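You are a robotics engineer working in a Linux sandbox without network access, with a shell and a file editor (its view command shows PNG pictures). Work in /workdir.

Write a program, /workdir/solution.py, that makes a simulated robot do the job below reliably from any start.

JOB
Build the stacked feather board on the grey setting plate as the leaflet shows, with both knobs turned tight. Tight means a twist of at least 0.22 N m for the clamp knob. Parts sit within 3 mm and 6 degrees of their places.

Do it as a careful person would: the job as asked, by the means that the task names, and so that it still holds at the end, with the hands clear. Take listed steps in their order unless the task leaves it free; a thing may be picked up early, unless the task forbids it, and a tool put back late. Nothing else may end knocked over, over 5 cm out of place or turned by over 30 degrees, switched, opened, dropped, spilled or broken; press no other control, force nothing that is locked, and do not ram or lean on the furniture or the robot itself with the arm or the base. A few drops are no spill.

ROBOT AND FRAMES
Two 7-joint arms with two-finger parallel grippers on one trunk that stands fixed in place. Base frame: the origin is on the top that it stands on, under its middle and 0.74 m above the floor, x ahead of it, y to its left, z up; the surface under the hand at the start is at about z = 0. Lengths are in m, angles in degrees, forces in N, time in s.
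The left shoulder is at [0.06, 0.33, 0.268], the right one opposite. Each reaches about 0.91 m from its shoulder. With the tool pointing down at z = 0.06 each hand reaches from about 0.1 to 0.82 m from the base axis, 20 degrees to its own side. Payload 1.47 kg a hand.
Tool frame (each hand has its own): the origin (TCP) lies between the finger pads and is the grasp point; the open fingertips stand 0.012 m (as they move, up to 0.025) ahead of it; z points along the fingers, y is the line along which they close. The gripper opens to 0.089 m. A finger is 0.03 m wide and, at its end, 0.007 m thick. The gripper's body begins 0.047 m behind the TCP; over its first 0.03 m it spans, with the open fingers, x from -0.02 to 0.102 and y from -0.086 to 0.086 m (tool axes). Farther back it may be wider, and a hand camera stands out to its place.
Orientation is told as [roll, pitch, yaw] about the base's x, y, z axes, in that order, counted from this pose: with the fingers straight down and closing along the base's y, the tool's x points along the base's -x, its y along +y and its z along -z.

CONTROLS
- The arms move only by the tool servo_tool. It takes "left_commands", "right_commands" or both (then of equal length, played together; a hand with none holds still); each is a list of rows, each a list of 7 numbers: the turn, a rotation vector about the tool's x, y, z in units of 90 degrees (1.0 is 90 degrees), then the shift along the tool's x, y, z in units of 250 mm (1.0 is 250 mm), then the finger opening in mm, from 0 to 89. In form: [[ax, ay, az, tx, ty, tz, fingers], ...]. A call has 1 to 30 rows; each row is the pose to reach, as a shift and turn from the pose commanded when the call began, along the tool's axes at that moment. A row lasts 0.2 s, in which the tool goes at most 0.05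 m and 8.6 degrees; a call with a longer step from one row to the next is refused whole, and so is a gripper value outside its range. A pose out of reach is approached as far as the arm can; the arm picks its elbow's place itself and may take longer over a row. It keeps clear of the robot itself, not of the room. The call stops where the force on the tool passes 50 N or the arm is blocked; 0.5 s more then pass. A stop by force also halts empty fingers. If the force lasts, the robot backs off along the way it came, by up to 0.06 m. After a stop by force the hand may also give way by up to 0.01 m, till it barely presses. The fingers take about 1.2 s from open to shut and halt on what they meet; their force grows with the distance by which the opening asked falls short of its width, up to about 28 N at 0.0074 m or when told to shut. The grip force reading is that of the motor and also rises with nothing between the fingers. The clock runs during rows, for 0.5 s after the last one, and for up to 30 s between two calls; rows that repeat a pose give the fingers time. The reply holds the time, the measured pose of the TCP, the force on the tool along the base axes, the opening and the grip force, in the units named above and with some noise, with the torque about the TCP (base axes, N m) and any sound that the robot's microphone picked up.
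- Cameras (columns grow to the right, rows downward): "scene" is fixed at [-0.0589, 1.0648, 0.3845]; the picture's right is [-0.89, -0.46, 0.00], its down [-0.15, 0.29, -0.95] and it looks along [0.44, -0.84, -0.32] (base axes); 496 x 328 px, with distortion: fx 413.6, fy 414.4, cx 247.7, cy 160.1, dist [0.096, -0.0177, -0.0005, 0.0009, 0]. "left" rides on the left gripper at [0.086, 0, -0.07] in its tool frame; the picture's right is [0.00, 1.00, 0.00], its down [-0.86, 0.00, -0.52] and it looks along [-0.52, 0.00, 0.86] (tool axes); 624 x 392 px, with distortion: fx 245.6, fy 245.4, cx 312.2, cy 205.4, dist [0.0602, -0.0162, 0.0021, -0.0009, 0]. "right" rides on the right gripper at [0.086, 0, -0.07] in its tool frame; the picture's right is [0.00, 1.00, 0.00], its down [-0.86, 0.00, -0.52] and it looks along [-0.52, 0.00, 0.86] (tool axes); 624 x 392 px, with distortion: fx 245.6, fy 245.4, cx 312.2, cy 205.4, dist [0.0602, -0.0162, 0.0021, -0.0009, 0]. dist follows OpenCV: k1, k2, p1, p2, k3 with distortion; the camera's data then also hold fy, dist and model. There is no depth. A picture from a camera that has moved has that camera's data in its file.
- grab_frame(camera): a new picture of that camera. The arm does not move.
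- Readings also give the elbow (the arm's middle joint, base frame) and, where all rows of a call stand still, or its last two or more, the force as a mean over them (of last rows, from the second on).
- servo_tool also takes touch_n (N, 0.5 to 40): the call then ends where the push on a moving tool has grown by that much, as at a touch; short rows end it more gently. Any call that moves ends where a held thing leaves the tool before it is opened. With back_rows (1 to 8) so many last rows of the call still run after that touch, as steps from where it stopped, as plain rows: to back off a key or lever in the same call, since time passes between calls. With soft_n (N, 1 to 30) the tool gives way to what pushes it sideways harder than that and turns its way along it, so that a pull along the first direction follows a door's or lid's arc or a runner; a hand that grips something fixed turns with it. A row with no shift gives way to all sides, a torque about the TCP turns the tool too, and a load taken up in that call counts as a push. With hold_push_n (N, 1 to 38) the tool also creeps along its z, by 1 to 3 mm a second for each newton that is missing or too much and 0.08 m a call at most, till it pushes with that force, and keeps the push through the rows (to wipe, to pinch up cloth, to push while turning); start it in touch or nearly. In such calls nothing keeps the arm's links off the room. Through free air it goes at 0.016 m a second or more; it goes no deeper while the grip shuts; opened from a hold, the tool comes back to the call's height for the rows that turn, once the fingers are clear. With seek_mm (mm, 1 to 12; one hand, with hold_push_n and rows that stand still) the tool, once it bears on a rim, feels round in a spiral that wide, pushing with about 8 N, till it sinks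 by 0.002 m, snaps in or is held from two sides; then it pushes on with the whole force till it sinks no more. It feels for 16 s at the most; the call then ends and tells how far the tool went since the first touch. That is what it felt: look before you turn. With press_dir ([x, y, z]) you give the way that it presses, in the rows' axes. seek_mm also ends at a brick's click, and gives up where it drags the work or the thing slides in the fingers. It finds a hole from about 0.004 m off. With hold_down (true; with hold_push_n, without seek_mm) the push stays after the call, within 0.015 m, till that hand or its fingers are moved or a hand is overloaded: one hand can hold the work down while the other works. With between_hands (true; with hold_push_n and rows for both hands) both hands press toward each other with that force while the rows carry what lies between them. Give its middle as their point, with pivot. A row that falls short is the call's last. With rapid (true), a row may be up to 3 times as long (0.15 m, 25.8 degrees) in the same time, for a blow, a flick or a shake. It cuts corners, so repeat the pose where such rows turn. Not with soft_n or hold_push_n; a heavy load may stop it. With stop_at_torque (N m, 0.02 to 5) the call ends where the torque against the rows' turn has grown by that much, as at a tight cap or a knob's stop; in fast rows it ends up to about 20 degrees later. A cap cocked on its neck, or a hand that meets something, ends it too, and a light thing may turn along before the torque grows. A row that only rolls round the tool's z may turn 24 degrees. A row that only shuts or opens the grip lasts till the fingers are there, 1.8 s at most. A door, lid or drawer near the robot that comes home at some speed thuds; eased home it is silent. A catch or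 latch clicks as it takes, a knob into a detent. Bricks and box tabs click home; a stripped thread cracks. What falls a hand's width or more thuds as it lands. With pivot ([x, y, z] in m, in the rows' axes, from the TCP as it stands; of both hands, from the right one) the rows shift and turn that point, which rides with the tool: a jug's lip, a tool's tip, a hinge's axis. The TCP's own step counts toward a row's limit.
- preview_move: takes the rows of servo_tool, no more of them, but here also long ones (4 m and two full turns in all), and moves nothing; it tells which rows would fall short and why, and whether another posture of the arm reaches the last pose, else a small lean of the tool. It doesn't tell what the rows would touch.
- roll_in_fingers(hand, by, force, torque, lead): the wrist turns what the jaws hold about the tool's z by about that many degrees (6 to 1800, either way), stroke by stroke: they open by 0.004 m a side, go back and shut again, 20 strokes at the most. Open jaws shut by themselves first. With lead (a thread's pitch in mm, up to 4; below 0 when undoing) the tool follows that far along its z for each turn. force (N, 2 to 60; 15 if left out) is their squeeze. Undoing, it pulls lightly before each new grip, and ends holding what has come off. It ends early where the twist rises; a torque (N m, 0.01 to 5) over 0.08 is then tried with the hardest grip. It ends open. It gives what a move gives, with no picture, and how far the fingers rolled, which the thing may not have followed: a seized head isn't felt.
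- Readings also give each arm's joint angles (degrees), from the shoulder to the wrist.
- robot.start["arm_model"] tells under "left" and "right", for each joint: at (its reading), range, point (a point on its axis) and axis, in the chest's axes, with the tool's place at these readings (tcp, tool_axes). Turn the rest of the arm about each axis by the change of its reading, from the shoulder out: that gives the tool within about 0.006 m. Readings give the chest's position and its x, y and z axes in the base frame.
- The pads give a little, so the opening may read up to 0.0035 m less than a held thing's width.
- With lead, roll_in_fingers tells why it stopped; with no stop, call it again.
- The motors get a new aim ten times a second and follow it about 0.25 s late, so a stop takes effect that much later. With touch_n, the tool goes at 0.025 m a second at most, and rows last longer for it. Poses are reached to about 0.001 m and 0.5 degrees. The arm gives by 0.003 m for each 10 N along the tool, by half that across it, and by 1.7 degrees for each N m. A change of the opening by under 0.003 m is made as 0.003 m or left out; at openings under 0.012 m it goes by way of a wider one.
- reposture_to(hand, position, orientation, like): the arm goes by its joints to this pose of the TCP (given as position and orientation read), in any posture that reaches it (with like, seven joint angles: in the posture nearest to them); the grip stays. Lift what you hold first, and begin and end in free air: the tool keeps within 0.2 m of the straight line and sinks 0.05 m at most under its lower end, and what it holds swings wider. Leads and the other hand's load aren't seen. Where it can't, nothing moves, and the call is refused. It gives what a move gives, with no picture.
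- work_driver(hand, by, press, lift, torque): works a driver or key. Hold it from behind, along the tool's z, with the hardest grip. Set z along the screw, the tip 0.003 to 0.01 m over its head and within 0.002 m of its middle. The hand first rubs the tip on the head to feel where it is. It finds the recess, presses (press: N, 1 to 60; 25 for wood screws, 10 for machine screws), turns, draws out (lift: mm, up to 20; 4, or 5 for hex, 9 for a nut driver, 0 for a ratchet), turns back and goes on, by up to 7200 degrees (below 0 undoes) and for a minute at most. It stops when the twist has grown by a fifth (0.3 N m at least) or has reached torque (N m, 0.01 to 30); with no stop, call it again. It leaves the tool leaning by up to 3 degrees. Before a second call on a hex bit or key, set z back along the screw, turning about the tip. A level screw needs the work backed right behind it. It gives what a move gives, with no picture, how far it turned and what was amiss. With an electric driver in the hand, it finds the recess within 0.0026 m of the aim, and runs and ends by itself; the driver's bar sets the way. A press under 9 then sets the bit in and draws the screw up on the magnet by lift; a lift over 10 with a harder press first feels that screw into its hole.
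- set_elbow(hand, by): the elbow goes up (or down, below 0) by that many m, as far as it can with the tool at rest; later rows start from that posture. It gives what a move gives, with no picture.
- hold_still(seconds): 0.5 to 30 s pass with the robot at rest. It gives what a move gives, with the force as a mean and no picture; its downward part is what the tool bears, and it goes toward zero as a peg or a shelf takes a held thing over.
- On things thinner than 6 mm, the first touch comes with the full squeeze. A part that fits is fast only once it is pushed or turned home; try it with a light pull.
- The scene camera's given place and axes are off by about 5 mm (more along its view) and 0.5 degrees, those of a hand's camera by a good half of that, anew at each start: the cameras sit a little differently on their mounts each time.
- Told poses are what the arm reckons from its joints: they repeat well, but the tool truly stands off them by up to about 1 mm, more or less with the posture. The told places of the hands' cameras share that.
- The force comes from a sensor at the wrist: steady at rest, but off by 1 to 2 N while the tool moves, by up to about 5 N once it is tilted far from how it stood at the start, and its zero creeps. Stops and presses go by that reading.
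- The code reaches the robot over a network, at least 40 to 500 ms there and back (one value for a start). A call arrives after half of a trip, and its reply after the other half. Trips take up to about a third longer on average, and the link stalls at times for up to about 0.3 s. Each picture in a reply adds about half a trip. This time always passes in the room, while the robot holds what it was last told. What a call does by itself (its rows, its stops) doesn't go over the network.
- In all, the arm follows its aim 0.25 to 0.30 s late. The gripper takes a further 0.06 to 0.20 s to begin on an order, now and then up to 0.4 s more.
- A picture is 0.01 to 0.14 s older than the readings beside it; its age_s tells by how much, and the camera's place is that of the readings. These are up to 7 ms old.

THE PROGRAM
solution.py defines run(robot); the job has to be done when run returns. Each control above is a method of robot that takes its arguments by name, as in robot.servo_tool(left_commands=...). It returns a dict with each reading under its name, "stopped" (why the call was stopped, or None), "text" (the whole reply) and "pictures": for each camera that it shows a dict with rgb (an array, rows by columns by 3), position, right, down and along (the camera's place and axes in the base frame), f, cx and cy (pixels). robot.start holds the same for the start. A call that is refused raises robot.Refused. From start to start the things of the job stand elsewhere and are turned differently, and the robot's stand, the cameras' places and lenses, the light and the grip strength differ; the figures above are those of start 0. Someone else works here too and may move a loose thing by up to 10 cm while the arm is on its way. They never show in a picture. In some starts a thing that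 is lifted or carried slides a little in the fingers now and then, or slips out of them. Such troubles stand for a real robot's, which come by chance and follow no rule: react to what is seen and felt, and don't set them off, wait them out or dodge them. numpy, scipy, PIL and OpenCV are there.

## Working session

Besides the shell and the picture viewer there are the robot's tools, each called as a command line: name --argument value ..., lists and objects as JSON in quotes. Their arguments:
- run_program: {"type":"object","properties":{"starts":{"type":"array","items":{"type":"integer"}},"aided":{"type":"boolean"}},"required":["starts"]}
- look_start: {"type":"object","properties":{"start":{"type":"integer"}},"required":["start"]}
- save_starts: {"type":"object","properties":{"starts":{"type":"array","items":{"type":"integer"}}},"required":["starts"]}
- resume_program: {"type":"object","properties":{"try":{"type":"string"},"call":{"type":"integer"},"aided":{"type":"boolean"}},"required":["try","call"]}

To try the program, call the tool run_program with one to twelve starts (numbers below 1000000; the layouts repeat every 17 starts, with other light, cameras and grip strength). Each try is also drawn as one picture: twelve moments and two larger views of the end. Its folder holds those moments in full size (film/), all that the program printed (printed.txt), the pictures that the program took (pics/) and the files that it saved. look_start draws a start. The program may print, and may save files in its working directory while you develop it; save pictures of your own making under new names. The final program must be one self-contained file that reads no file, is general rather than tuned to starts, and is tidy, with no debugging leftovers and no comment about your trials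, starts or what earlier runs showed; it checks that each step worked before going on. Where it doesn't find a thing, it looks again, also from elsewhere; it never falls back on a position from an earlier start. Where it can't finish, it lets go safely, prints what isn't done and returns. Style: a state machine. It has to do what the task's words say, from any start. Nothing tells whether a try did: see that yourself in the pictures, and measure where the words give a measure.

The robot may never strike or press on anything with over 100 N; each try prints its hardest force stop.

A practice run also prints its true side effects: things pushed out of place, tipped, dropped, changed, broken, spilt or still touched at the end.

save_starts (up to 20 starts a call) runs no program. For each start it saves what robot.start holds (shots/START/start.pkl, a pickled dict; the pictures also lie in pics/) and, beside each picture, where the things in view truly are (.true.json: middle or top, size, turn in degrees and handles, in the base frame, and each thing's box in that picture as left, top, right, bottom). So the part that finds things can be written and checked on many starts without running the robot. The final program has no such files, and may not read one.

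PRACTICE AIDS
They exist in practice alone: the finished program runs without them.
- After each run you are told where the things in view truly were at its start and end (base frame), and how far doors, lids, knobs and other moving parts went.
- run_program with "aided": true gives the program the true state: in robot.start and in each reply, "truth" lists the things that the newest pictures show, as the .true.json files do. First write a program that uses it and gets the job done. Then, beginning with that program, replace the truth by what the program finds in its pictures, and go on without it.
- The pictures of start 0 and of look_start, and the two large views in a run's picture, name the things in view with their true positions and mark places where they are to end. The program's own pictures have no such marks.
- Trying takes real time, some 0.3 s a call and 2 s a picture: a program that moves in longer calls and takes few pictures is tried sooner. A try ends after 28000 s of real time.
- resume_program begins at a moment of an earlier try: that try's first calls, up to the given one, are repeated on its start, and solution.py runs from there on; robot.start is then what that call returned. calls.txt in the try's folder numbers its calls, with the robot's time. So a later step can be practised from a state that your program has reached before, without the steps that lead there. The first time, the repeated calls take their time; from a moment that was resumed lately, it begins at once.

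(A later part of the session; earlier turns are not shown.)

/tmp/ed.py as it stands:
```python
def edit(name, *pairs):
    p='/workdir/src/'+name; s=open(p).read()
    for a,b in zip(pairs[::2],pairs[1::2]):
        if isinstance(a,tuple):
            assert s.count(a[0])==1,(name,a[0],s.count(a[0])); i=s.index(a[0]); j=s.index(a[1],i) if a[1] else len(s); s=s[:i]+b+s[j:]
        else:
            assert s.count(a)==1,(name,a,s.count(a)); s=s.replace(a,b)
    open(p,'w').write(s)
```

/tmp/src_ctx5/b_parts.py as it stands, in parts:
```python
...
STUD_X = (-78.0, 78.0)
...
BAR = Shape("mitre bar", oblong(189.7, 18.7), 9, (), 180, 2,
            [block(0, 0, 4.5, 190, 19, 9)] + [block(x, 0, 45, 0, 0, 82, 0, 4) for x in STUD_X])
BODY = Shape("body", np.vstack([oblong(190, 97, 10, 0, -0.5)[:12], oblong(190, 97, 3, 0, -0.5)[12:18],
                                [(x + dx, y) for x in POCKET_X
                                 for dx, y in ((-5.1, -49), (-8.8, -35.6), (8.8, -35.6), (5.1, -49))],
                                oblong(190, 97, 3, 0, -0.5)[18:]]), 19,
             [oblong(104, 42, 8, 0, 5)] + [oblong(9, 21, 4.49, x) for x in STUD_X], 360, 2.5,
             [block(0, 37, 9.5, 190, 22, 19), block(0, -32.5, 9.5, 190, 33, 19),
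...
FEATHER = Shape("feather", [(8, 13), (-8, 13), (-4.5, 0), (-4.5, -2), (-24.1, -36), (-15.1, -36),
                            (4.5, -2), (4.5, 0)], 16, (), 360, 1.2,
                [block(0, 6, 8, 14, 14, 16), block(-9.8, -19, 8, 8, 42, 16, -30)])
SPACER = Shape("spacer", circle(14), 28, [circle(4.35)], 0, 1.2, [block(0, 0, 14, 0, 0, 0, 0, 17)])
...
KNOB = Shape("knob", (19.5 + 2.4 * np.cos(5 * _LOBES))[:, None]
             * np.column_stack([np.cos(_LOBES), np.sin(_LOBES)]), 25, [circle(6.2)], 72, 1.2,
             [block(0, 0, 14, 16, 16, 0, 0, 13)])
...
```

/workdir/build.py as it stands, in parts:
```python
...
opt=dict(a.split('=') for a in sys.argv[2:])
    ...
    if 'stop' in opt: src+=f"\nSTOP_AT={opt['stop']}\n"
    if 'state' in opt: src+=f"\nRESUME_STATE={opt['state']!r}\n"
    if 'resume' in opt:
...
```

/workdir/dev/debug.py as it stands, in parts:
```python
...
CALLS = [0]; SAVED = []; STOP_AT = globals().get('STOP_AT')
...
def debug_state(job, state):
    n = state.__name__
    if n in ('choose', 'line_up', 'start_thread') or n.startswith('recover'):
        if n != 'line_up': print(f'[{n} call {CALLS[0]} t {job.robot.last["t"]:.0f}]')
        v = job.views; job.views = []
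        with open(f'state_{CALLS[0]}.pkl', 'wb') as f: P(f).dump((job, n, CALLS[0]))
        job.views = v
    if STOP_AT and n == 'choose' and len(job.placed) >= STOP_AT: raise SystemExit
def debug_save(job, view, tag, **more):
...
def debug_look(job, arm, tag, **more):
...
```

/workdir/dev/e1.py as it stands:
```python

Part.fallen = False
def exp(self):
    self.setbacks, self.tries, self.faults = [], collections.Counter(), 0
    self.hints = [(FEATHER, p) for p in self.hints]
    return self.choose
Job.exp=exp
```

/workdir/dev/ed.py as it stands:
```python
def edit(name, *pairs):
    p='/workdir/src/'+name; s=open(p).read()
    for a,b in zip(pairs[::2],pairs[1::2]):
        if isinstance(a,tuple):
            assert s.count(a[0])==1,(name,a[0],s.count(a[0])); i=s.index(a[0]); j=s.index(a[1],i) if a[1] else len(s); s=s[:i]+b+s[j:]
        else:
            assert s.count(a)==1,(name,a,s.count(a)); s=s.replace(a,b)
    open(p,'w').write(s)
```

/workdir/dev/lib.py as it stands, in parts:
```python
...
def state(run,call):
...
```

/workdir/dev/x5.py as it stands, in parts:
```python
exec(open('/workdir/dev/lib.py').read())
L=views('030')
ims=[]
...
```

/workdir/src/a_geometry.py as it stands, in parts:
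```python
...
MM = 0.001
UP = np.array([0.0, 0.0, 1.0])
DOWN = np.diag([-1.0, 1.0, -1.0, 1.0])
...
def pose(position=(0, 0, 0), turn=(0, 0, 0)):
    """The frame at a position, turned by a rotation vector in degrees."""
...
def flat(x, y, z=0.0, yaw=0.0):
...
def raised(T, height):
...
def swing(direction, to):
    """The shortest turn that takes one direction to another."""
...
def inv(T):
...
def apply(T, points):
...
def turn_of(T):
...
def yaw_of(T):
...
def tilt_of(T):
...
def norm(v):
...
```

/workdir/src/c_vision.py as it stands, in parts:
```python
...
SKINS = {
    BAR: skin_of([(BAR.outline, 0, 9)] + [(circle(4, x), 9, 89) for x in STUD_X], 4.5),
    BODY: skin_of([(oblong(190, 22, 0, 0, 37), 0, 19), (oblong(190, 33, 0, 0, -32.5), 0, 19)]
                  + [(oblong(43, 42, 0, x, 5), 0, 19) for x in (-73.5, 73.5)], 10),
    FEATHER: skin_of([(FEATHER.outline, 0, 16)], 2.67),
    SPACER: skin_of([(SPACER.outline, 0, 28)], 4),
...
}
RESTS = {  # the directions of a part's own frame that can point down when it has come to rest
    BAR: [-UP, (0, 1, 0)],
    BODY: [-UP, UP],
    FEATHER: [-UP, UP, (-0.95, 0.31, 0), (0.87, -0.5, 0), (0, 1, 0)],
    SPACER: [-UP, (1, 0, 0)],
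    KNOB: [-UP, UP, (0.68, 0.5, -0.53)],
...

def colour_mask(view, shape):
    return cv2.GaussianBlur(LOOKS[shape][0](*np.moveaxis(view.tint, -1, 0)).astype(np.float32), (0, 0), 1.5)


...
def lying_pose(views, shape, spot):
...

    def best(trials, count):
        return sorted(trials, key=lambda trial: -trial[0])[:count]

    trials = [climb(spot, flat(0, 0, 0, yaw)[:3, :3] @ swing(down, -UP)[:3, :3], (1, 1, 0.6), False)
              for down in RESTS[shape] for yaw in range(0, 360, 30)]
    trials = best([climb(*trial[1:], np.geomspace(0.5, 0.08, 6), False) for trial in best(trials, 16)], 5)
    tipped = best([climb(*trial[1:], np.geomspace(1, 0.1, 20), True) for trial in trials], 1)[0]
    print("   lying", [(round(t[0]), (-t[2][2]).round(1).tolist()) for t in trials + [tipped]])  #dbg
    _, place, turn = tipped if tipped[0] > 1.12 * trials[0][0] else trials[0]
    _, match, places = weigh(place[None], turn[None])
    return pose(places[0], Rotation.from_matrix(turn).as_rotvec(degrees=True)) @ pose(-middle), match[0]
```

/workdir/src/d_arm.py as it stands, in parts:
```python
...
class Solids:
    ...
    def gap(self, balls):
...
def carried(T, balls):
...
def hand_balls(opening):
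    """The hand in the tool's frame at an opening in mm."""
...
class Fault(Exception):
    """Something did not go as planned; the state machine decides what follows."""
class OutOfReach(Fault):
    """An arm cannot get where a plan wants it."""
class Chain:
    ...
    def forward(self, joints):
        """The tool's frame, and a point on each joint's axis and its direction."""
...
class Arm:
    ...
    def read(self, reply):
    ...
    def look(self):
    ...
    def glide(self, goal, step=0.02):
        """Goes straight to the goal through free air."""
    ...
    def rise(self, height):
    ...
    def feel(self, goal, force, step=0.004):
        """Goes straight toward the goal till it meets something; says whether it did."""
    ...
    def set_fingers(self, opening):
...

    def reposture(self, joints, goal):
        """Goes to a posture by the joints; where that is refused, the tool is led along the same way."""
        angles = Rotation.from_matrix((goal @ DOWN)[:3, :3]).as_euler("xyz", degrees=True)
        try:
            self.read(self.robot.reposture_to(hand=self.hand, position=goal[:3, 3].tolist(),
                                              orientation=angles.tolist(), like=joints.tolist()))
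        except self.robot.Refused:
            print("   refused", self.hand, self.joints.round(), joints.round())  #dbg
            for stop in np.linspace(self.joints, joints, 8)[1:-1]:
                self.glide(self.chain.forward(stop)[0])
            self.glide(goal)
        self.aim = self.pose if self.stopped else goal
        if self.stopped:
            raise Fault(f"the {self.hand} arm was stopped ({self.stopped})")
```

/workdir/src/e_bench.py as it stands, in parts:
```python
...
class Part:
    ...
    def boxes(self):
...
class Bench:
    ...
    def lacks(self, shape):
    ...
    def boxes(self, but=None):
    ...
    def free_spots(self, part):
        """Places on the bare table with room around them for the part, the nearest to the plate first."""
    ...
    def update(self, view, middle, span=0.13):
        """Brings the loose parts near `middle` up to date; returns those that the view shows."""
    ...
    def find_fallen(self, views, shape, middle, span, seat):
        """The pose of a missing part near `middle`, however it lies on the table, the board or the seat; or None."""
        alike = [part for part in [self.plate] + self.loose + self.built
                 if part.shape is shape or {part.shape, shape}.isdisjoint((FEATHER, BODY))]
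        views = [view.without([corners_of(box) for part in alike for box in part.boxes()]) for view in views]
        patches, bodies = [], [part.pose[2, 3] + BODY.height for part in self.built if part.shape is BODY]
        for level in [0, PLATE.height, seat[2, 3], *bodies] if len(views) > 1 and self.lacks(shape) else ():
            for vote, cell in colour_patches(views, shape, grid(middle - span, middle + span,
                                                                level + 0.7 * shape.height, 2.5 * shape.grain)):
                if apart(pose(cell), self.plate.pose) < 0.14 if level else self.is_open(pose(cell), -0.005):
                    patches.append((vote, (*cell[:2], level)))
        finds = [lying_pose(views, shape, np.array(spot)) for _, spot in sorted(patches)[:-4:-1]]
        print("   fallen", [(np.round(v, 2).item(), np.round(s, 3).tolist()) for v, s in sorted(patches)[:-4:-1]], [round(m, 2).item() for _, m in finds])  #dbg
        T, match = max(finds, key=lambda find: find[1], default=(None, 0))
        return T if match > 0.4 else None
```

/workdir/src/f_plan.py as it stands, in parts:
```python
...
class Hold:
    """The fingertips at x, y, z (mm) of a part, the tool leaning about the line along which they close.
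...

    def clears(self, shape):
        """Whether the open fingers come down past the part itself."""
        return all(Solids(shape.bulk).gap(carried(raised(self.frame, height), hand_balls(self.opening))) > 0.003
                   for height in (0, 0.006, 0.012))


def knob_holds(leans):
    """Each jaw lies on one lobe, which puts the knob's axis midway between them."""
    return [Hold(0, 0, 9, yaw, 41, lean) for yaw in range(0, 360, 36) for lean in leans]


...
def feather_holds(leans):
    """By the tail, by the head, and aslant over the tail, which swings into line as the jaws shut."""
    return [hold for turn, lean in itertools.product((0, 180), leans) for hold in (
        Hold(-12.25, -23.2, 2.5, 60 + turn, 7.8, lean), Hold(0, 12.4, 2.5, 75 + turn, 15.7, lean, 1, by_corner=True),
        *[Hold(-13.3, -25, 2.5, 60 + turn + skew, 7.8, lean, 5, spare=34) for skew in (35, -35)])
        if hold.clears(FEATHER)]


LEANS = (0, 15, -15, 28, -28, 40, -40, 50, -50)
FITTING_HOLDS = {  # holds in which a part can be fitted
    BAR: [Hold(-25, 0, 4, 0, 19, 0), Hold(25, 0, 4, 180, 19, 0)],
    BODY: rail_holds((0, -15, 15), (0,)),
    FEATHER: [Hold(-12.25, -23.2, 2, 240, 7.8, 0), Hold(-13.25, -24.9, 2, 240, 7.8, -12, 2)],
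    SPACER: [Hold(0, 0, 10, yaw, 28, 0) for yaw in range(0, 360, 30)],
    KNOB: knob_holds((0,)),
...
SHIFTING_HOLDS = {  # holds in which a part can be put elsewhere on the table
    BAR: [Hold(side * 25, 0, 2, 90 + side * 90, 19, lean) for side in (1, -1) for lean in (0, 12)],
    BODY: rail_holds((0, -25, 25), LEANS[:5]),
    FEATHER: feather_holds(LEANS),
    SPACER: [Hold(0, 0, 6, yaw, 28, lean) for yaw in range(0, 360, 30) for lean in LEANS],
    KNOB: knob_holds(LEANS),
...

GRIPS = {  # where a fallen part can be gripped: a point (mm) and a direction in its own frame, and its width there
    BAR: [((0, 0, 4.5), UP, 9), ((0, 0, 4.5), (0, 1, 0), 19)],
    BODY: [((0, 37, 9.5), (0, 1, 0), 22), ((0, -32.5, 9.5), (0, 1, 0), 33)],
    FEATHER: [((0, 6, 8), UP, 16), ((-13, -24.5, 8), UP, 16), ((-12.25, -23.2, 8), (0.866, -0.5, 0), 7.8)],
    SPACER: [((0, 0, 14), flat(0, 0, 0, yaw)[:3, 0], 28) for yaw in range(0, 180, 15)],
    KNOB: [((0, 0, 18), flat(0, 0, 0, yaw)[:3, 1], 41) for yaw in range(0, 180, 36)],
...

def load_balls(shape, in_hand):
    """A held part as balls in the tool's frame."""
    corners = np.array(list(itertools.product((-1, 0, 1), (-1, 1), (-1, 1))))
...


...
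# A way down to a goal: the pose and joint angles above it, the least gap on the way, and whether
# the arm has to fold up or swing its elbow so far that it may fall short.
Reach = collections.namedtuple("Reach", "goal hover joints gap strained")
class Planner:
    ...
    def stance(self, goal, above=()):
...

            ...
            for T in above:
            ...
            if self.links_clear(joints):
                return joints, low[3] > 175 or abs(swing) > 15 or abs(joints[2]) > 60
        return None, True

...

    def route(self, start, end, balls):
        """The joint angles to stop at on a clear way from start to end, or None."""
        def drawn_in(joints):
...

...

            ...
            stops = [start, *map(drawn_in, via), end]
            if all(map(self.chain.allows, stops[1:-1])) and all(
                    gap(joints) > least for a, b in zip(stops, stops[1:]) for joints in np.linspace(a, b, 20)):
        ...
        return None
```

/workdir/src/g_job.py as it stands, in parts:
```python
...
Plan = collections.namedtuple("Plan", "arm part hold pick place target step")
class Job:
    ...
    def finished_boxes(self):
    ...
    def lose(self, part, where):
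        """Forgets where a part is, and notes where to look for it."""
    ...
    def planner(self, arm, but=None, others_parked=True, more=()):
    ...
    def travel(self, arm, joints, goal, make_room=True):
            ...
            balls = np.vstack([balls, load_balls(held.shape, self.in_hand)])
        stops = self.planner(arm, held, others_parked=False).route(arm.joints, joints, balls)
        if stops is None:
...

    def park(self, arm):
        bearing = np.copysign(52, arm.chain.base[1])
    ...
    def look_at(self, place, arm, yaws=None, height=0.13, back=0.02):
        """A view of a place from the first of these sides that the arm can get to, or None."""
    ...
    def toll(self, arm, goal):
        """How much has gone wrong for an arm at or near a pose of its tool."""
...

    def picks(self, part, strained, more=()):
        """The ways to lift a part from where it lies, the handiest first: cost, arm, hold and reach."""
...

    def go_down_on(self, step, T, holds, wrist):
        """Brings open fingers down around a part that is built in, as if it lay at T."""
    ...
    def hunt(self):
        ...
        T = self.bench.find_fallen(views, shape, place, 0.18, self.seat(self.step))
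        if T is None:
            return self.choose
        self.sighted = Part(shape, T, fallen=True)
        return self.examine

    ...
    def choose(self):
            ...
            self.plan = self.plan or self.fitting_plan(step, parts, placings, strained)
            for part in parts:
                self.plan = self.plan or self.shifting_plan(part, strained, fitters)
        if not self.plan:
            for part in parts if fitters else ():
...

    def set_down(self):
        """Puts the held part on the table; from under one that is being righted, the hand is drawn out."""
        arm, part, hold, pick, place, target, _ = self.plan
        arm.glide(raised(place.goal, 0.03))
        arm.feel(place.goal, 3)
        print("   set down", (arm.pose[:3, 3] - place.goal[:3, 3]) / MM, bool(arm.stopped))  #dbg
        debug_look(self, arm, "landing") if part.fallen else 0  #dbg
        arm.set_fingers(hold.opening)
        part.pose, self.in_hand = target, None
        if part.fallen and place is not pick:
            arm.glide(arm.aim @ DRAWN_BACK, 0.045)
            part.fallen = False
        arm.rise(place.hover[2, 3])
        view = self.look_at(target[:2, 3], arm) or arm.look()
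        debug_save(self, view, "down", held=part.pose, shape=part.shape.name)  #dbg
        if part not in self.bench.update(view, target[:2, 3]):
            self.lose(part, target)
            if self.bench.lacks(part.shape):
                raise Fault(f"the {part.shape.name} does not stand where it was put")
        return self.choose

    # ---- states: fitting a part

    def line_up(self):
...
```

```bash
cd /workdir; cp -r src /tmp/src_ctx6; cat > /tmp/e.py <<'E'
exec(open('/workdir/dev/ed.py').read())
edit('c_vision.py',
 ('RESTS = {','def colour_mask'),
'''RESTS = {  # the directions of a part's own frame that can point down when it lies at rest, from upright to upside down
    BAR: [-UP, (0, 1, 0), (0, -1, 0)],
    BODY: [-UP, UP],
    FEATHER: [-UP, (0.87, -0.5, 0), (-0.95, 0.31, 0), (0, 1, 0), UP],
    SPACER: [-UP, UP, (1, 0, 0)],
    KNOB: [-UP, (0.68, 0.5, -0.53), (0.81, 0.59, 0), UP],
}


''',
'''    print("   lying", [(round(t[0]), (-t[2][2]).round(1).tolist()) for t in trials + [tipped]])  #dbg
''','')
edit('d_arm.py',
 ('    def reposture(self','        self.aim = self.pose if self.stopped else goal'),
'''    def reposture(self, joints, goal):
        angles = Rotation.from_matrix((goal @ DOWN)[:3, :3]).as_euler("xyz", degrees=True)
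        self.read(self.robot.reposture_to(hand=self.hand, position=goal[:3, 3].tolist(),
                                          orientation=angles.tolist(), like=joints.tolist()))
''')
edit('f_plan.py',
 ('    def clears(self','def knob_holds'),
'''    def clears(self, boxes):
        """Whether the open fingers come down past the part's own bulk."""
        return all(Solids(boxes).gap(carried(raised(self.frame, height), hand_balls(self.opening))) > 0.003
                   for height in (0, 0.006, 0.012))


''',
 'hold.clears(FEATHER)','hold.clears(FEATHER.bulk)',
 ('GRIPS = {','def load_balls'),
'''GRIPS = {  # for a fallen part: a point (mm) and a direction in its frame, its width there, the slope that is borne
    BAR: [((0, 0, 4.5), UP, 9, 0.45), ((0, 0, 4.5), (0, 1, 0), 19, 0.45),
          *[((x, 0, 20), (1, 0, 0), 8, 0.45) for x in STUD_X]],
    BODY: [((0, 37, 9.5), (0, 1, 0), 22, 0.45), ((0, -32.5, 9.5), (0, 1, 0), 33, 0.45)],
    FEATHER: [((0, 6, 8), UP, 16, 0.45), ((-13, -24.5, 8), UP, 16, 0.45),
              ((-12.25, -23.2, 8), (0.866, -0.5, 0), 7.8, 0.45),
              ((-7, -12.1, 8), (0.5, 0.866, 0), 58.5, 0.1), ((-11.4, -10, 8), (0.312, 0.95, 0), 56, 0.1)],
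    SPACER: [((0, 0, 14), flat(0, 0, 0, yaw)[:3, 0], 28, 0.14) for yaw in range(0, 180, 15)],
    KNOB: [(apply(flat(0, 0, 0, yaw), (6.8, 0, 18)), flat(0, 0, 0, yaw)[:3, 1], 41, 0.3) for yaw in range(0, 360, 72)],
}


def fallen_holds(part):
    """For each rest into which one swing of the hand brings a fallen part: its pose there, and the holds.

    The hand swings about the line along which the jaws close, so that neither finger gets under the part."""
    skin, holds = SKINS[part.shape][:, :3], []
    floor = apply(part.pose, skin)[:, 2].min() / MM
    for (point, across, width, slope), turn, lean in itertools.product(GRIPS[part.shape], (90, -90), (*LEANS, 58)):
        (x, y, z), axis = apply(part.pose, np.array(point) * MM) / MM, part.pose[:3, :3] @ across
        hold = Hold(x, y, max(floor + 2, z - 12), np.degrees(np.arctan2(axis[1], axis[0])) + turn, width, lean,
                    by_corner=z - floor < 12)
        if abs(axis[2]) < slope and hold.clears(part.boxes()):
            hold.frame = inv(part.pose) @ hold.frame
            holds.append(hold)
    for rest in RESTS[part.shape]:
        lying, fitting = swing(rest, -UP), []
        lying[2, 3] = -apply(lying, skin)[:, 2].min()
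        for hold in map(copy.copy, holds):
            landing = lying @ hold.frame
            if landing[2, 2] < -0.55 and abs(landing[2, 1]) < 0.45:
                balls = carried(landing, hand_balls(hold.opening))
                fall = max(0, (1.25 * balls[:, 3] - balls[:, 2]).max())
                hold.landing = raised(landing, fall)
                hold.cost += tilt_of(landing) / 10 + fall / 0.005 + abs(landing[2, 1]) * 10 + hold.width / 50
                fitting.append(hold)
        if fitting:
            yield lying, fitting


''',
 '''                return joints, low[3] > 175 or abs(swing) > 15 or abs(joints[2]) > 60
''','''                return joints, low[3] > 175 or abs(swing) > 15 or abs(joints[2]) > 60 or abs(joints[4]) > 80
''',
 '''# the arm has to fold up or swing its elbow so far that it may fall short.''','''# the arm has to fold up, swing its elbow or turn its wrist so far that it may fall short.''',
 '''    def route(self, start, end, balls):
        """The joint angles to stop at on a clear way from start to end, or None."""''',
 '''    def route(self, start, end, balls, detours):
        """The joint angles to stop at on a clear way from start to end with at least so many detours, or None."""''',
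 '''            if all(map(self.chain.allows, stops[1:-1])) and all(''','''            if len(via) >= detours and all(map(self.chain.allows, stops[1:-1])) and all(''')
edit('e_bench.py',
 ('''        print("   fallen", [''','        T, match = max(finds'),
 '''        print("   fallen", [(round(float(v), 2), round(float(m), 2)) for (v, _), (_, m) in zip(sorted(patches)[:-4:-1], finds)])  #dbg
''')
edit('g_job.py',
 ('        stops = self.planner(arm, held','    def park('),
'''        planner = self.planner(arm, held, others_parked=False)
        for detours in range(3):
            if stops := planner.route(arm.joints, joints, balls, detours):
                self.parked.discard(arm)
                with contextlib.suppress(self.robot.Refused):
                    for stop in stops[:-1]:
                        arm.reposture(stop, arm.chain.forward(stop)[0])
                    return arm.reposture(joints, goal)
                print("   refused", arm.hand, arm.joints.round(), [stop.round() for stop in stops])  #dbg
        raise OutOfReach(f"the {arm.hand} arm has no clear route")

''',
 ('    def picks(self','    def go_down_on'),
'''    def picks(self, part, holds, strained, more=()):
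        """The ways to lift a part from where it lies, the handiest first: cost, arm, hold and reach."""
        planners = {arm: self.planner(arm, part, more=more) for arm in self.crew}
        ways = [(hold.cost + self.toll(arm, part.pose @ hold.frame), arm, hold) for arm in self.crew for hold in holds]
        for cost, arm, hold in sorted(ways, key=lambda way: way[0]):
            pick = self.reach(planners[arm], arm, part.pose @ hold.frame, hold.opening)
            if pick and pick.strained <= strained:
                yield cost + 3 * max(0, 1 - pick.gap / 0.012), arm, hold, pick

    def shifting_plan(self, part, holds, strained, takers, lying=np.eye(4)):
        """A way to lay the part where one of the takers, pairs of arm and hold, gets it with ease; or None."""
        def easy(arm, goal, opening, least):
            reach = self.reach(planners[arm], arm, goal, opening, least)
            return reach if reach and not reach.strained else None

        picks = sorted(itertools.islice(self.picks(part, holds, strained), 8), key=lambda way: way[0])
        planners = {arm: self.planner(arm, part, more=self.finished_boxes()) for arm in self.crew}
        for spot, yaw in itertools.product(self.bench.free_spots(part)[:120:3] if picks else (), range(0, 360, 30)):
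            target = flat(*spot, yaw)
            if any(easy(arm, target @ lying @ hold.frame, hold.opening, 0.004 if part.fallen else 0.01)
                   for arm, hold in takers):
                for _, arm, hold, pick in picks:
                    if place := easy(arm, target @ hold.landing, hold.opening, 0.003):
                        return Plan(arm, part, hold, pick, place, target @ lying, None)
        return None

    def righting_plan(self, part, strained):
        """A way to turn a fallen part nearer to upright, or else to lay it where that can be done; or None."""
        for lying, holds in fallen_holds(part):
            if upright(part.shape, lying):
                onward, then = None, FITTING_HOLDS[part.shape][:2]
            else:
                onward, then = next(fallen_holds(Part(part.shape, lying)))
            takers = [(arm, hold) for hold in sorted(then, key=lambda hold: hold.cost)[:2] for arm in self.crew]
            if not np.array_equal(onward, lying) and (plan := self.shifting_plan(part, holds, strained, takers, lying)):
                return plan
        return None

    def clearing_plan(self):
        """A way to right a fallen part, or to shift one that the board would make hard to get at; or None."""
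        for part, strained in itertools.product(self.bench.loose, (False, True)):
            holds, plan = SHIFTING_HOLDS[part.shape], None
            if self.tries["clearing", part] >= 3:
                continue
            if part.fallen:
                plan = self.righting_plan(part, strained)
            elif self.placed or part.shape is BAR or any(self.picks(part, holds, strained, self.finished_boxes())):
                continue
            else:
                plan = self.shifting_plan(part, holds, strained, [(self.crew[0], FITTING_HOLDS[part.shape][0])])
            self.tries["clearing", part] += bool(plan or strained)
            if plan:
                return plan
        return None

''',
 '''        if T is None:
            return self.choose
        self.sighted''','''        if T is None:
            return self.choose
        self.hints.append((shape, place))
        self.sighted''',
 '''            for part in parts:
                self.plan = self.plan or self.shifting_plan(part, strained, fitters)
''','''            for part in [part for part in parts if not part.fallen]:
                self.plan = self.plan or self.shifting_plan(part, SHIFTING_HOLDS[part.shape], strained, fitters)
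''',
 ('    def set_down(self','    # ---- states: fitting a part'),
'''    def set_down(self):
        """Puts the held part on the table and sees whether it stands there."""
        arm, part, hold, _, place, target, _ = self.plan
        arm.glide(raised(place.goal, 0.03))
        arm.feel(place.goal, 3)
        print("   set down", (arm.pose[:3, 3] - place.goal[:3, 3]) / MM, bool(arm.stopped), "gap %.1f" % arm.gap)  #dbg
        debug_look(self, arm, "landing") if part.fallen else 0  #dbg
        arm.set_fingers(hold.opening)
        part.pose, self.in_hand = target, None
        arm.rise(place.hover[2, 3])
        if not upright(part.shape, target):
            self.lose(part, target)
            return self.choose
        part.pose, part.fallen = flat(*target[:2, 3], 0, yaw_of(target)), False
        view = self.look_at(target[:2, 3], arm) or arm.look()
        debug_save(self, view, "down", held=part.pose, shape=part.shape.name)  #dbg
        if part not in self.bench.update(view, target[:2, 3]):
            self.lose(part, target)
            if self.bench.lacks(part.shape):
                raise Fault(f"the {part.shape.name} does not stand where it was put")
        return self.choose

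''')
edit('f_plan.py','def fallen_holds(part):','''def upright(shape, T):
    return (abs(T[2, 2]) if shape is SPACER else T[2, 2]) > 0.99


def fallen_holds(part):''')
E
python /tmp/e.py
cat > dev/x7.py <<'E'
exec(open('/workdir/dev/lib.py').read())
for sh in (FEATHER,SPACER,KNOB,BAR,BODY):
    for r in RESTS[sh]:
        T=swing(r,-UP); T[2,3]=-apply(T,SKINS[sh][:,:3])[:,2].min()
        print(sh.name,np.round(r,2))
        t0=time.time()
        for lying,hs in fallen_holds(Part(sh,T)):
            hs.sort(key=lambda h:h.cost)
            print('    ->',(-lying[2,:3]).round(2),len(hs),[(h.width,round(tilt_of(T@h.frame)*np.sign((T@h.frame)[2,0])),round(tilt_of(h.landing)*np.sign(h.landing[2,0])),round((h.landing[2,3]-(lying@h.frame)[2,3])*1e3),round(float(h.cost),1)) for h in hs[:4]])
        print('    %.1fs'%(time.time()-t0))
E
OMP_NUM_THREADS=1 python dev/x7.py
```

```text
feather [-0. -0. -1.]
    -> [-0. -0. -1.] 52 [(7.8, 0, 0, 0, 0.2), (7.8, 0, 0, 0, 0.2), (56, 0, 0, 0, 1.1), (56, 0, 0, 0, 1.1)]
    -> [ 0.87 -0.5  -0.  ] 10 [(58.5, 58, -32, 7, 11.6), (58.5, -50, 40, 11, 12.4), (58.5, 50, -40, 11, 12.4), (58.5, -40, 50, 15, 13.2)]
    -> [-0.95  0.31 -0.  ] 10 [(56, 58, -32, 9, 11.9), (56, 50, -40, 13, 12.6), (56, -50, 40, 13, 12.6), (56, -40, 50, 17, 13.5)]
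    0.0s
feather [ 0.87 -0.5   0.  ]
    -> [-0. -0. -1.] 5 [(58.5, 58, -32, 4, 11.0), (58.5, -50, 40, 8, 11.7), (58.5, 50, -40, 8, 11.7), (58.5, -40, 50, 12, 12.5)]
    -> [ 0.87 -0.5  -0.  ] 54 [(16, 0, 0, 0, 0.3), (16, 0, 0, 0, 0.3), (16, 0, 0, 0, 0.3), (16, 0, 0, 0, 0.3)]
    -> [-0. -0.  1.] 5 [(58.5, 58, -32, 4, 11.0), (58.5, 50, -40, 8, 11.7), (58.5, -50, 40, 8, 11.7), (58.5, -40, 50, 12, 12.5)]
    0.0s
feather [-0.95  0.31  0.  ]
    -> [-0. -0. -1.] 5 [(56, 58, -32, 4, 11.0), (56, 50, -40, 8, 11.7), (56, -50, 40, 8, 11.7), (56, -40, 50, 12, 12.5)]
    -> [-0.95  0.31 -0.  ] 54 [(16, 0, 0, 0, 0.3), (16, 0, 0, 0, 0.3), (16, 0, 0, 0, 0.3), (16, 0, 0, 0, 0.3)]
    -> [-0.  1. -0.] 14 [(16, 58, -14, 0, 7.5), (16, 50, -22, 0, 7.5), (16, -40, 32, 0, 7.5), (16, -50, 22, 0, 7.5)]
    -> [-0. -0.  1.] 5 [(56, 58, -32, 4, 11.0), (56, 50, -40, 8, 11.7), (56, -50, 40, 8, 11.7), (56, -40, 50, 12, 12.5)]
    0.0s
feather [0 1 0]
    -> [-0.95  0.31 -0.  ] 14 [(16, 50, -22, 0, 7.5), (16, 58, -14, 0, 7.5), (16, -50, 22, 0, 7.5), (16, 58, -14, 0, 7.5)]
    -> [-0.  1. -0.] 36 [(16, 0, 0, 0, 0.3), (16, 0, 0, 0, 0.3), (16, 0, 0, 0, 0.3), (16, 0, 0, 0, 0.3)]
    0.0s
feather [0. 0. 1.]
    -> [ 0.87 -0.5  -0.  ] 10 [(58.5, 58, -32, 7, 11.6), (58.5, -50, 40, 11, 12.4), (58.5, 50, -40, 11, 12.4), (58.5, -40, 50, 15, 13.2)]
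    -> [-0.95  0.31 -0.  ] 10 [(56, 58, -32, 9, 11.9), (56, 50, -40, 13, 12.6), (56, -50, 40, 13, 12.6), (56, -40, 50, 17, 13.5)]
    -> [-0. -0.  1.] 52 [(7.8, 0, 0, 0, 0.2), (7.8, 0, 0, 0, 0.2), (56, 0, 0, 0, 1.1), (56, 0, 0, 0, 1.1)]
    0.0s
spacer [-0. -0. -1.]
    -> [-0. -0. -1.] 216 [(28, 0, 0, 0, 0.6), (28, 0, 0, 0, 0.6), (28, 0, 0, 0, 0.6), (28, 0, 0, 0, 0.6)]
    -> [ 1. -0. -0.] 15 [(28, 50, -40, 0, 9.6), (28, 58, -32, 0, 9.6), (28, -40, 50, 0, 9.6), (28, -50, 40, 0, 9.6)]
    0.0s
spacer [0. 0. 1.]
    -> [-0. -0.  1.] 216 [(28, 0, 0, 0, 0.6), (28, 0, 0, 0, 0.6), (28, 0, 0, 0, 0.6), (28, 0, 0, 0, 0.6)]
    -> [ 1. -0. -0.] 15 [(28, 50, -40, 0, 9.6), (28, 58, -32, 0, 9.6), (28, -40, 50, 0, 9.6), (28, -50, 40, 0, 9.6)]
    0.0s
spacer [1 0 0]
    -> [-0. -0. -1.] 5 [(28, 58, -32, 0, 9.6), (28, 50, -40, 0, 9.6), (28, -40, 50, 0, 9.6), (28, -50, 40, 0, 9.6)]
    -> [-0. -0.  1.] 5 [(28, 58, -32, 0, 9.6), (28, 50, -40, 0, 9.6), (28, -40, 50, 0, 9.6), (28, -50, 40, 0, 9.6)]
    -> [ 1. -0. -0.] 18 [(28, 0, 0, 0, 0.6), (28, 0, 0, 0, 0.6), (28, 15, 15, 0, 3.6), (28, -15, -15, 0, 3.6)]
    0.0s
knob [-0. -0. -1.]
    -> [-0. -0. -1.] 90 [(41, 0, 0, 0, 0.8), (41, 0, 0, 0, 0.8), (41, 0, 0, 0, 0.8), (41, 0, 0, 0, 0.8)]
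    -> [ 0.68  0.5  -0.53] 9 [(41, -15, 43, 0, 6.7), (41, 15, -43, 0, 6.7), (41, -28, 30, 0, 6.7), (41, 28, -30, 0, 6.7)]
    -> [ 0.81  0.59 -0.  ] 5 [(41, -40, 50, 0, 9.8), (41, -50, 40, 0, 9.8), (41, 50, -40, 0, 9.8), (41, 58, -32, 0, 9.8)]
    0.0s
knob [ 0.68  0.5  -0.53]
    -> [-0. -0. -1.] 9 [(41, -15, 43, 0, 6.6), (41, 15, -43, 0, 6.6), (41, -28, 30, 0, 6.6), (41, 28, -30, 0, 6.6)]
    -> [ 0.68  0.5  -0.53] 18 [(41, 0, 0, 0, 0.8), (41, 0, 0, 0, 0.8), (41, 15, 15, 0, 3.8), (41, 15, 15, 0, 3.8)]
    -> [ 0.81  0.59 -0.  ] 13 [(41, 0, 32, 0, 4.1), (41, 0, -32, 0, 4.1), (41, -15, 17, 0, 4.1), (41, 15, -17, 0, 4.1)]
    0.0s
knob [0.81 0.59 0.  ]
    -> [-0. -0. -1.] 5 [(41, 50, -40, 0, 9.8), (41, -50, 40, 0, 9.8), (41, 58, -32, 0, 9.8), (41, -40, 50, 0, 9.8)]
    -> [ 0.68  0.5  -0.53] 13 [(41, 0, -32, 0, 4.1), (41, 0, 32, 0, 4.1), (41, 15, -17, 0, 4.1), (41, -15, 17, 0, 4.1)]
    -> [ 0.81  0.59 -0.  ] 18 [(41, 0, 0, 0, 0.8), (41, 0, 0, 0, 0.8), (41, 15, 15, 0, 3.8), (41, -15, -15, 0, 3.8)]
    -> [-0. -0.  1.] 5 [(41, 58, -32, 0, 9.8), (41, -50, 40, 0, 9.9), (41, 50, -40, 0, 9.9), (41, -40, 50, 2, 10.3)]
    0.0s
knob [0. 0. 1.]
    -> [ 0.81  0.59 -0.  ] 5 [(41, -40, 50, 0, 9.8), (41, 50, -40, 0, 9.8), (41, -50, 40, 0, 9.8), (41, 58, -32, 0, 9.8)]
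    -> [-0. -0.  1.] 90 [(41, 0, 0, 0, 0.8), (41, 0, 0, 0, 0.8), (41, 0, 0, 0, 0.8), (41, 0, 0, 0, 0.8)]
    0.0s
mitre bar [-0. -0. -1.]
    -> [-0. -0. -1.] 8 [(19, 0, 0, 0, 0.4), (19, 0, 0, 0, 0.4), (19, 15, 15, 0, 3.4), (19, -15, -15, 0, 3.4)]
    0.0s
mitre bar [0 1 0]
    -> [-0.  1. -0.] 22 [(9, 0, 0, 0, 0.2), (9, 0, 0, 0, 0.2), (8, -15, -15, 0, 3.2), (8, 15, 15, 0, 3.2)]
    0.0s
mitre bar [ 0 -1  0]
    -> [-0. -1. -0.] 22 [(9, 0, 0, 0, 0.2), (9, 0, 0, 0, 0.2), (8, 15, 15, 0, 3.2), (8, -15, -15, 0, 3.2)]
    0.0s
body [-0. -0. -1.]
    -> [-0. -0. -1.] 36 [(22, 0, 0, 0, 0.4), (22, 0, 0, 0, 0.4), (33, 0, 0, 0, 0.7), (33, 0, 0, 0, 0.7)]
    0.0s
body [0. 0. 1.]
    -> [-0. -0.  1.] 36 [(22, 0, 0, 0, 0.4), (22, 0, 0, 0, 0.4), (33, 0, 0, 0, 0.7), (33, 0, 0, 0, 0.7)]
    0.0s
```

```bash
cd /workdir; cat > /tmp/e.py <<'E'
exec(open('/workdir/dev/ed.py').read())
edit('f_plan.py','((x, 0, 20), (1, 0, 0), 8, 0.45)','((x, 0, 36), (1, 0, 0), 8, 0.45)')
edit('g_job.py','next(fallen_holds(Part(part.shape, lying)))','next(fallen_holds(Part(part.shape, lying)), (lying, []))')
edit('../dev/debug.py','''    if STOP_AT and''','''    if CALLS[0] > globals().get('CAP', 1500): raise SystemExit
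    if STOP_AT and''')
edit('../build.py','''    if 'state' in opt''','''    if 'cap' in opt: src+=f"\\nCAP={opt['cap']}\\n"
    if 'state' in opt''')
E
python /tmp/e.py; OMP_NUM_THREADS=1 python dev/x7.py | grep -A3 "mitre bar \[0 1"; python build.py dev resume=026_start2:269 state=exp extra=dev/e1.py stop=7 cap=520
```

```text
mitre bar [0 1 0]
    -> [-0. -0. -1.] 10 [(8, 50, -40, 0, 9.2), (8, 58, -32, 0, 9.2), (8, -40, 50, 0, 9.2), (8, -50, 40, 0, 9.2)]
    -> [-0.  1. -0.] 46 [(8, 0, 0, 0, 0.2), (8, 0, 0, 0, 0.2), (8, 0, 0, 0, 0.2), (8, 0, 0, 0, 0.2)]
    0.0s
1894 lines
```

resume_program --try "runs/026_start2" --call 269 --aided true

```text
start 2: the program ran to its end; ended at 1039 s after 253 calls; force stops 0; side effects: none; picture: runs/031_start2/film.png
truly, at the start (base frame, m): mitre bar middle [0.437, 0.291, 0.045], turned -98.0 degrees; feather board body middle [0.14, 0.506, 0.01], turned -137.0 degrees; feather middle [0.499, 0.304, 0.008], turned -15.0 degrees; feather middle [0.213, 0.204, 0.008], turned -1.0 degrees; feather middle [0.356, 0.139, 0.008], turned -177.0 degrees; feather middle [0.559, -0.009, 0.008], turned -59.0 degrees; feather middle [0.203, -0.09, 0.008], turned -37.0 degrees; feather board body middle [0.386, 0.674, 0.01], turned -87.0 degrees; feather middle [0.527, -0.076, 0.008], turned -96.0 degrees; feather middle [0.368, 0.221, 0.008], turned 95.0 degrees; feather middle [0.489, 0.132, 0.008], turned -62.0 degrees; feather middle [0.422, 0.06, 0.008], turned -43.0 degrees; spacer middle [0.333, 0.002, 0.014], turned 90.0 degrees; spacer middle [0.589, 0.12, 0.014], turned -65.0 degrees; clamp knob middle [0.279, 0.111, 0.013], turned 18.0 degrees; clamp knob middle [0.432, -0.023, 0.013], turned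 -87.0 degrees
truly, at the end (base frame, m): mitre bar middle [0.35, 0.37, 0.053], turned -90.0 degrees; feather board body middle [0.14, 0.506, 0.01], turned -137.0 degrees; feather middle [0.469, 0.429, 0.008], turned -91.0 degrees; feather middle [0.213, 0.204, 0.008], turned -1.0 degrees; feather middle [0.288, 0.434, 0.029], turned -91.0 degrees; feather middle [0.59, -0.069, 0.008], turned 55.0 degrees; feather middle [0.287, 0.338, 0.029], turned -91.0 degrees; feather board body middle [0.341, 0.37, 0.028], turned -91.0 degrees; feather middle [0.527, -0.076, 0.008], turned -96.0 degrees; feather middle [0.288, 0.37, 0.029], turned -91.0 degrees; feather middle [0.07, 0.189, 0.008], turned -80.0 degrees; feather middle [0.288, 0.402, 0.029], turned -91.0 degrees; feather middle [0.404, 0.211, 0.008], turned 179.0 degrees; spacer middle [0.333, 0.002, 0.014], turned 90.0 degrees; spacer middle [0.589, 0.12, 0.014], turned -65.0 degrees; clamp knob middle [0.279, 0.111, 0.013], turned 18.0 degrees
```

```bash
cd /workdir; ./lg 031 "^\[|^   see" | head -90; sed -i "s/views('030')/views(sys.argv[1])/" dev/x5.py;  OMP_NUM_THREADS=1 python dev/x5.py 031 | cut -c1-260
```

```text
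== /workdir/runs/031_start2
 fallen [(0.64, 0.83), (0.6, 0.74)]
 fallen [(0.61, 0.76)]
 lies [382.66 210.09 8.11] [-0.95 0.31 -0. ] [([0.385, 0.21, 0.008], 90)]
 fallen [(0.59, 0.73)]
 fallen [(0.56, 0.63)]
 lies [527.44 264.65 5.57] [0.87 -0.5 -0. ] [([0.528, 0.266, 0.006], 90)]
 fallen []
 fallen []
 fallen []
 fallen [(0.66, 0.84)]
 fallen [(0.68, 0.83)]
 lies [601.44 -46.38 8.11] [-0.95 0.31 -0. ] [([0.601, -0.048, 0.008], 90)]
 None fallen feather [371. 218.] left [46. 13. 1. 121. -36. 94. 151.] gap 24 lean 58 32 
 gap 54.8 [-0.29 -0.31 0.83]
take: the left hand was stopped (stopped in row 3 (left hand): the held thing left the tool; the commanded pose is now the measured one)
 fallen [(0.65, 0.83)]
 fallen [(0.63, 0.77)]
 lies [389.84 210.51 8.11] [-0.95 0.31 0. ] [([0.392, 0.21, 0.008], 90)]
 None fallen feather [539. 257.] left [20. -8. -2. 150. -107. 36. 135.] gap 4 lean 58 32 strained 
 gap 58.5 [0.15 -0.37 0.48]
 set down [-0.26 0.41 4.12] True gap 58.5
 None fallen feather [614. -41.] left [38. 26. -1. 127. 7. -31. -3.] gap 7 lean 58 32 
 gap 54.5 [0.54 -0.48 1.93]
take: the left hand was stopped (stopped in row 3 (left hand): the held thing left the tool; the commanded pose is now the measured one)
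 fallen [(0.65, 0.82)]
 fallen [(0.68, 0.83)]
 lies [598.33 -52.48 8.11] [-0.95 0.31 -0. ] [([0.598, -0.054, 0.008], 90)]
 None fallen feather [378. 219.] left [45. 14. 1. 120. -36. 94. 150.] gap 24 lean 58 32 
 gap 54.8 [0.15 -0.33 0.93]
take: the left hand was stopped (stopped in row 3 (left hand): the held thing left the tool; the commanded pose is now the measured one)
 fallen [(0.65, 0.82)]
 fallen [(0.64, 0.78)]
 lies [395.41 211.29 8.11] [-0.95 0.31 -0. ] [([0.398, 0.211, 0.008], 90)]
 None fallen feather [611. -47.] left [73. 29. -36. 112. 58. 9. 139.] gap 11 lean 40 50 
 gap 54.5 [0.32 -0.04 1.4 ]
take: the left hand was stopped (stopped in row 3 (left hand): the held thing left the tool; the commanded pose is now the measured one)
 fallen [(0.65, 0.8)]
 fallen [(0.67, 0.83)]
 lies [593.65 -61.27 8.11] [-0.95 0.31 -0. ] [([0.593, -0.062, 0.008], 90)]
 None fallen feather [384. 220.] left [38. 1. 2. 129. -31. 79. -38.] gap 14 lean 40 50 
 gap 54.5 [0.42 -0.66 0.9 ]
take: the left hand was stopped (stopped in row 3 (left hand): the held thing left the tool; the commanded pose is now the measured one)
 fallen [(0.65, 0.83)]
 fallen [(0.63, 0.78)]
 lies [401.51 210.53 8.11] [-0.95 0.31 -0. ] [([0.404, 0.211, 0.008], 90)]
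 None fallen feather [607. -56.] left [42. 24. -4. 123. 10. -17. -5.] gap 4 lean 50 40 
 gap 54.5 [0.15 -0.29 1.32]
take: the left hand was stopped (stopped in row 3 (left hand): the held thing left the tool; the commanded pose is now the measured one)
 fallen [(0.65, 0.81)]
 fallen [(0.66, 0.83)]
 lies [590.62 -67.17 8.11] [-0.95 0.31 -0. ] [([0.59, -0.069, 0.008], 90)]
0 369 tool z [-0.26 -0.46 -0.85] y [ 0.87 -0.5  -0.  ] tcp [478. 446.  26.] held up [-0. -0.  1.] truth [([-11.0, 0.0, 20.0], 0, 0.015)] -> [([-9.0, -17.0, -18.0], 0)]
{'name': 'mitre bar', 'centre': [0.35, 0.37, 0.053], 'size': [0.19, 0.019, 0.089], 'yaw': -90.0, 'tilt': 0, 'foot_top_z': [0.008, 0.097]}
```

```bash
cd /workdir; cat > /tmp/e.py <<'E'
exec(open('/workdir/dev/ed.py').read())
edit('f_plan.py',
 ('GRIPS = {','def upright'),
'''# Where a fallen part can be gripped: a point (mm) and a direction in its own frame, its width there, how steep
# that direction may lie, and through how many degrees the part may be left to topple when it is put down.
Grip = collections.namedtuple("Grip", "point across width slope topple", defaults=(0.45, 0))
GRIPS = {
    BAR: [Grip((0, 0, 4.5), UP, 9), Grip((0, 0, 4.5), (0, 1, 0), 19), *[Grip((x, 0, 36), (1, 0, 0), 8) for x in STUD_X]],
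    BODY: [Grip((0, 37, 9.5), (0, 1, 0), 22), Grip((0, -32.5, 9.5), (0, 1, 0), 33)],
    FEATHER: [Grip((0, 6, 8), UP, 16, topple=67), Grip((-13, -24.5, 8), UP, 16, topple=67),
              Grip((-12.25, -23.2, 8), (0.866, -0.5, 0), 7.8), Grip((-7, -12.1, 8), (0.5, 0.866, 0), 58.5, 0.1)],
    SPACER: [Grip((0, 0, 14), flat(0, 0, 0, yaw)[:3, 0], 28, 0.14) for yaw in range(0, 180, 15)],
    KNOB: [Grip(apply(flat(0, 0, 0, yaw), (6.8, 0, 18)), flat(0, 0, 0, yaw)[:3, 1], 41, 0.3) for yaw in range(0, 360, 72)],
}
MOST_TILT = 52


''',
 ('    skin, holds = SKINS[part.shape][:, :3], []','def load_balls'),
'''    skin, holds = SKINS[part.shape][:, :3], []
    floor = apply(part.pose, skin)[:, 2].min() / MM
    for grip, turn, lean in itertools.product(GRIPS[part.shape], (90, -90), (*LEANS, 58)):
        (x, y, z), axis = apply(part.pose, np.array(grip.point) * MM) / MM, part.pose[:3, :3] @ grip.across
        hold = Hold(x, y, max(floor + 2, z - 12), np.degrees(np.arctan2(axis[1], axis[0])) + turn, grip.width, lean,
                    by_corner=z - floor < 12)
        if abs(axis[2]) < grip.slope and hold.clears(part.boxes()):
            hold.frame = inv(part.pose) @ hold.frame
            holds.append((grip, hold))
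    for rest in RESTS[part.shape]:
        lying, fitting = swing(rest, -UP), []
        lying[2, 3] = -apply(lying, skin)[:, 2].min()
        for grip, hold in holds:
            tool, hold = lying @ hold.frame, copy.copy(hold)
            back = turn_of(swing(tool[:3, 2], -UP))
            short = max(0, norm(back) - MOST_TILT)
            if short <= grip.topple and abs(tool[2, 1]) < 0.45:
                released = pose(turn=back * short / (short + MOST_TILT)) @ lying
                released = raised(released, -apply(released, skin)[:, 2].min())
                balls = carried(released @ hold.frame, hand_balls(hold.width))
                fall = max(0, (1.25 * balls[:, 3] - balls[:, 2]).max())
                hold.landing = raised(released, fall) @ hold.frame
                hold.cost += (tilt_of(hold.landing) + 2 * short) / 10 + fall / 0.005 + abs(tool[2, 1]) * 10
                fitting.append(hold)
        if fitting:
            yield lying, fitting


''')
E
python /tmp/e.py; OMP_NUM_THREADS=1 python dev/x7.py | head -18; grep "^\[choose" runs/031*/log.txt | head -12
cat > dev/x8.py <<'E'
exec(open('/workdir/dev/lib.py').read())
j=state(sys.argv[1],sys.argv[2])
for part in [p for p in j.bench.loose if p.fallen]:
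    print(part.pose[:3,3],-part.pose[2,:3])
    for st in (False,True):
        t=time.time(); p=j.righting_plan(part,st)
        print('  ',st,p and (p.hold.width,p.pick.joints.round(),p.place.joints.round(),round(tilt_of(p.pick.goal)),round(tilt_of(p.place.goal)),p.target[:2,3],-p.target[2,:3].round(2)),round(time.time()-t,1))
        if p: break
E
```

```text
feather [-0. -0. -1.]
    -> [-0. -0. -1.] 34 [(7.8, 0, 0, 0, 0.0), (58.5, 0, 0, 0, 0.0), (7.8, 0, 0, 0, 0.0), (58.5, 0, 0, 0, 0.0)]
    -> [ 0.87 -0.5  -0.  ] 5 [(58.5, 58, -32, 11, 11.1), (58.5, -50, 40, 14, 11.8), (58.5, 50, -40, 14, 11.8), (58.5, -40, 50, 18, 12.5)]
    -> [-0.95  0.31 -0.  ] 5 [(58.5, 58, -34, 14, 14.0), (58.5, 50, -41, 17, 14.6), (58.5, -50, 41, 17, 14.6), (58.5, -40, 51, 21, 15.3)]
    0.0s
feather [ 0.87 -0.5   0.  ]
    -> [-0. -0. -1.] 5 [(58.5, 58, -32, 7, 10.5), (58.5, -50, 40, 11, 11.1), (58.5, 50, -40, 11, 11.1), (58.5, -40, 50, 14, 11.9)]
    -> [ 0.87 -0.5  -0.  ] 58 [(16, 0, 0, 0, 0.0), (16, 0, 0, 0, 0.0), (16, 0, 0, 0, 0.0), (16, 0, 0, 0, 0.0)]
    -> [-0.95  0.31 -0.  ] 6 [(16, 58, -52, 57, 22.6), (16, 50, -52, 60, 23.4), (16, -50, 52, 60, 23.4), (16, -50, 52, 43, 25.1)]
    -> [-0.  1. -0.] 18 [(16, 58, -52, 9, 13.3), (16, -50, 52, 13, 13.8), (16, 50, -52, 13, 13.9), (16, -40, 52, 18, 14.8)]
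    -> [-0. -0.  1.] 5 [(58.5, 58, -32, 7, 10.5), (58.5, 50, -40, 11, 11.1), (58.5, -50, 40, 11, 11.1), (58.5, -40, 50, 14, 11.9)]
    0.0s
feather [-0.95  0.31  0.  ]
    -> [ 0.87 -0.5  -0.  ] 6 [(16, 58, -52, 55, 22.6), (16, 50, -52, 59, 23.4), (16, -50, 52, 59, 23.4), (16, -50, 52, 43, 25.4)]
    -> [-0.95  0.31 -0.  ] 40 [(16, 0, 0, 0, 0.0), (16, 0, 0, 0, 0.0), (16, 0, 0, 0, 0.0), (16, 0, 0, 0, 0.0)]
    -> [-0.  1. -0.] 34 [(16, 58, -14, 0, 7.2), (16, -50, 22, 0, 7.2), (16, 50, -22, 0, 7.2), (16, -40, 32, 0, 7.2)]
    0.0s
feather [0 1 0]
[choose call 269 t 503]
[choose call 282 t 537]
[choose call 294 t 569]
[choose call 300 t 584]
[choose call 306 t 600]
[choose call 312 t 617]
[choose call 325 t 653]
[choose call 340 t 674]
[choose call 353 t 708]
[choose call 374 t 746]
[choose call 390 t 770]
[choose call 406 t 808]
```

```bash
cd /workdir; OMP_NUM_THREADS=1 python dev/x8.py 031 340; cat > dev/x9.py <<'E'
exec(open('/workdir/dev/lib.py').read())
j=state('031',340)
part=[p for p in j.bench.loose if p.fallen][0]
print(part.pose[:3,3],len(j.bench.free_spots(part)),j.bench.free_spots(part)[:120:3][:,:2].round(2).tolist())
for lying,hs in fallen_holds(part):
    print(-lying[2,:3].round(2),len(list(j.picks(part,hs,False))),len(list(j.picks(part,hs,True))))
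print([(a.hand,) for a in j.crew], j.tries)
E
OMP_NUM_THREADS=1 python dev/x9.py
```

```text
Traceback (most recent call last):
  File "/workdir/dev/x8.py", line 3, in <module>
    for part in [p for p in j.bench.loose if p.fallen]:
                                             ^^^^^^^^
AttributeError: 'Part' object has no attribute 'fallen'
Traceback (most recent call last):
  File "/workdir/dev/x9.py", line 3, in <module>
    part=[p for p in j.bench.loose if p.fallen][0]
                                      ^^^^^^^^
AttributeError: 'Part' object has no attribute 'fallen'
```

```bash
cd /workdir; echo "Part.fallen=False" >> dev/lib.py; OMP_NUM_THREADS=1 python dev/x8.py 031 340; OMP_NUM_THREADS=1 python dev/x9.py
```

```text
[0.539 0.257 0.005] [ 0.867 -0.498 -0.   ]
   False None 0.2
   True (58.5, array([  20.,   -8.,   -2.,  150., -107.,   36.,  135.]), array([  2.,   1.,   3., 129., -38.,  59., -62.]), 58, 32, array([0.48, 0.42]), array([-0., -0., -1.])) 0.1
[ 0.614 -0.041  0.011] [-0.951  0.31  -0.   ]
   False (16, array([33., 41.,  0., 67.,  0., 71., 91.]), array([-13.,  -4.,   0., 132.,   0.,  52.,  59.]), 0, 0, array([0.48, 0.42]), array([-0.95,  0.31, -0.  ])) 0.2
[0.539 0.257 0.005] 195 [[0.48, 0.42], [0.48, 0.2], [0.48, 0.5], [0.48, 0.52], [0.46, 0.54], [0.42, 0.12], [0.48, 0.56], [0.28, 0.6], [0.52, 0.08], [0.28, 0.64], [0.54, 0.06], [0.28, 0.66], [0.26, 0.66], [0.28, 0.68], [0.52, 0.02], [0.54, 0.66], [0.52, 0.68], [0.6, 0.04], [0.58, 0.66], [0.56, 0.68], [0.26, -0.02], [0.64, 0.04], [0.5, 0.72], [0.52, 0.72], [0.26, -0.04], [0.54, 0.72], [0.62, 0.68], [0.28, -0.06], [0.6, 0.7], [0.26, -0.06], [0.34, -0.08], [0.32, -0.08], [0.3, -0.08], [0.28, -0.08], [0.26, -0.08], [0.58, 0.74], [0.62, 0.72], [0.68, 0.68], [0.6, 0.74], [0.26, -0.1]]
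[-0. -0. -1.] 0 1
[ 0.87 -0.5  -0.  ] 0 0
[-0.95  0.31 -0.  ] 0 0
[-0.  1. -0.] 0 0
[-0. -0.  1.] 0 0
[('left',)] Counter({'choice': 7, ('clearing', <__main__.Part object at 0x7f2bfbc37b50>): 1})
```

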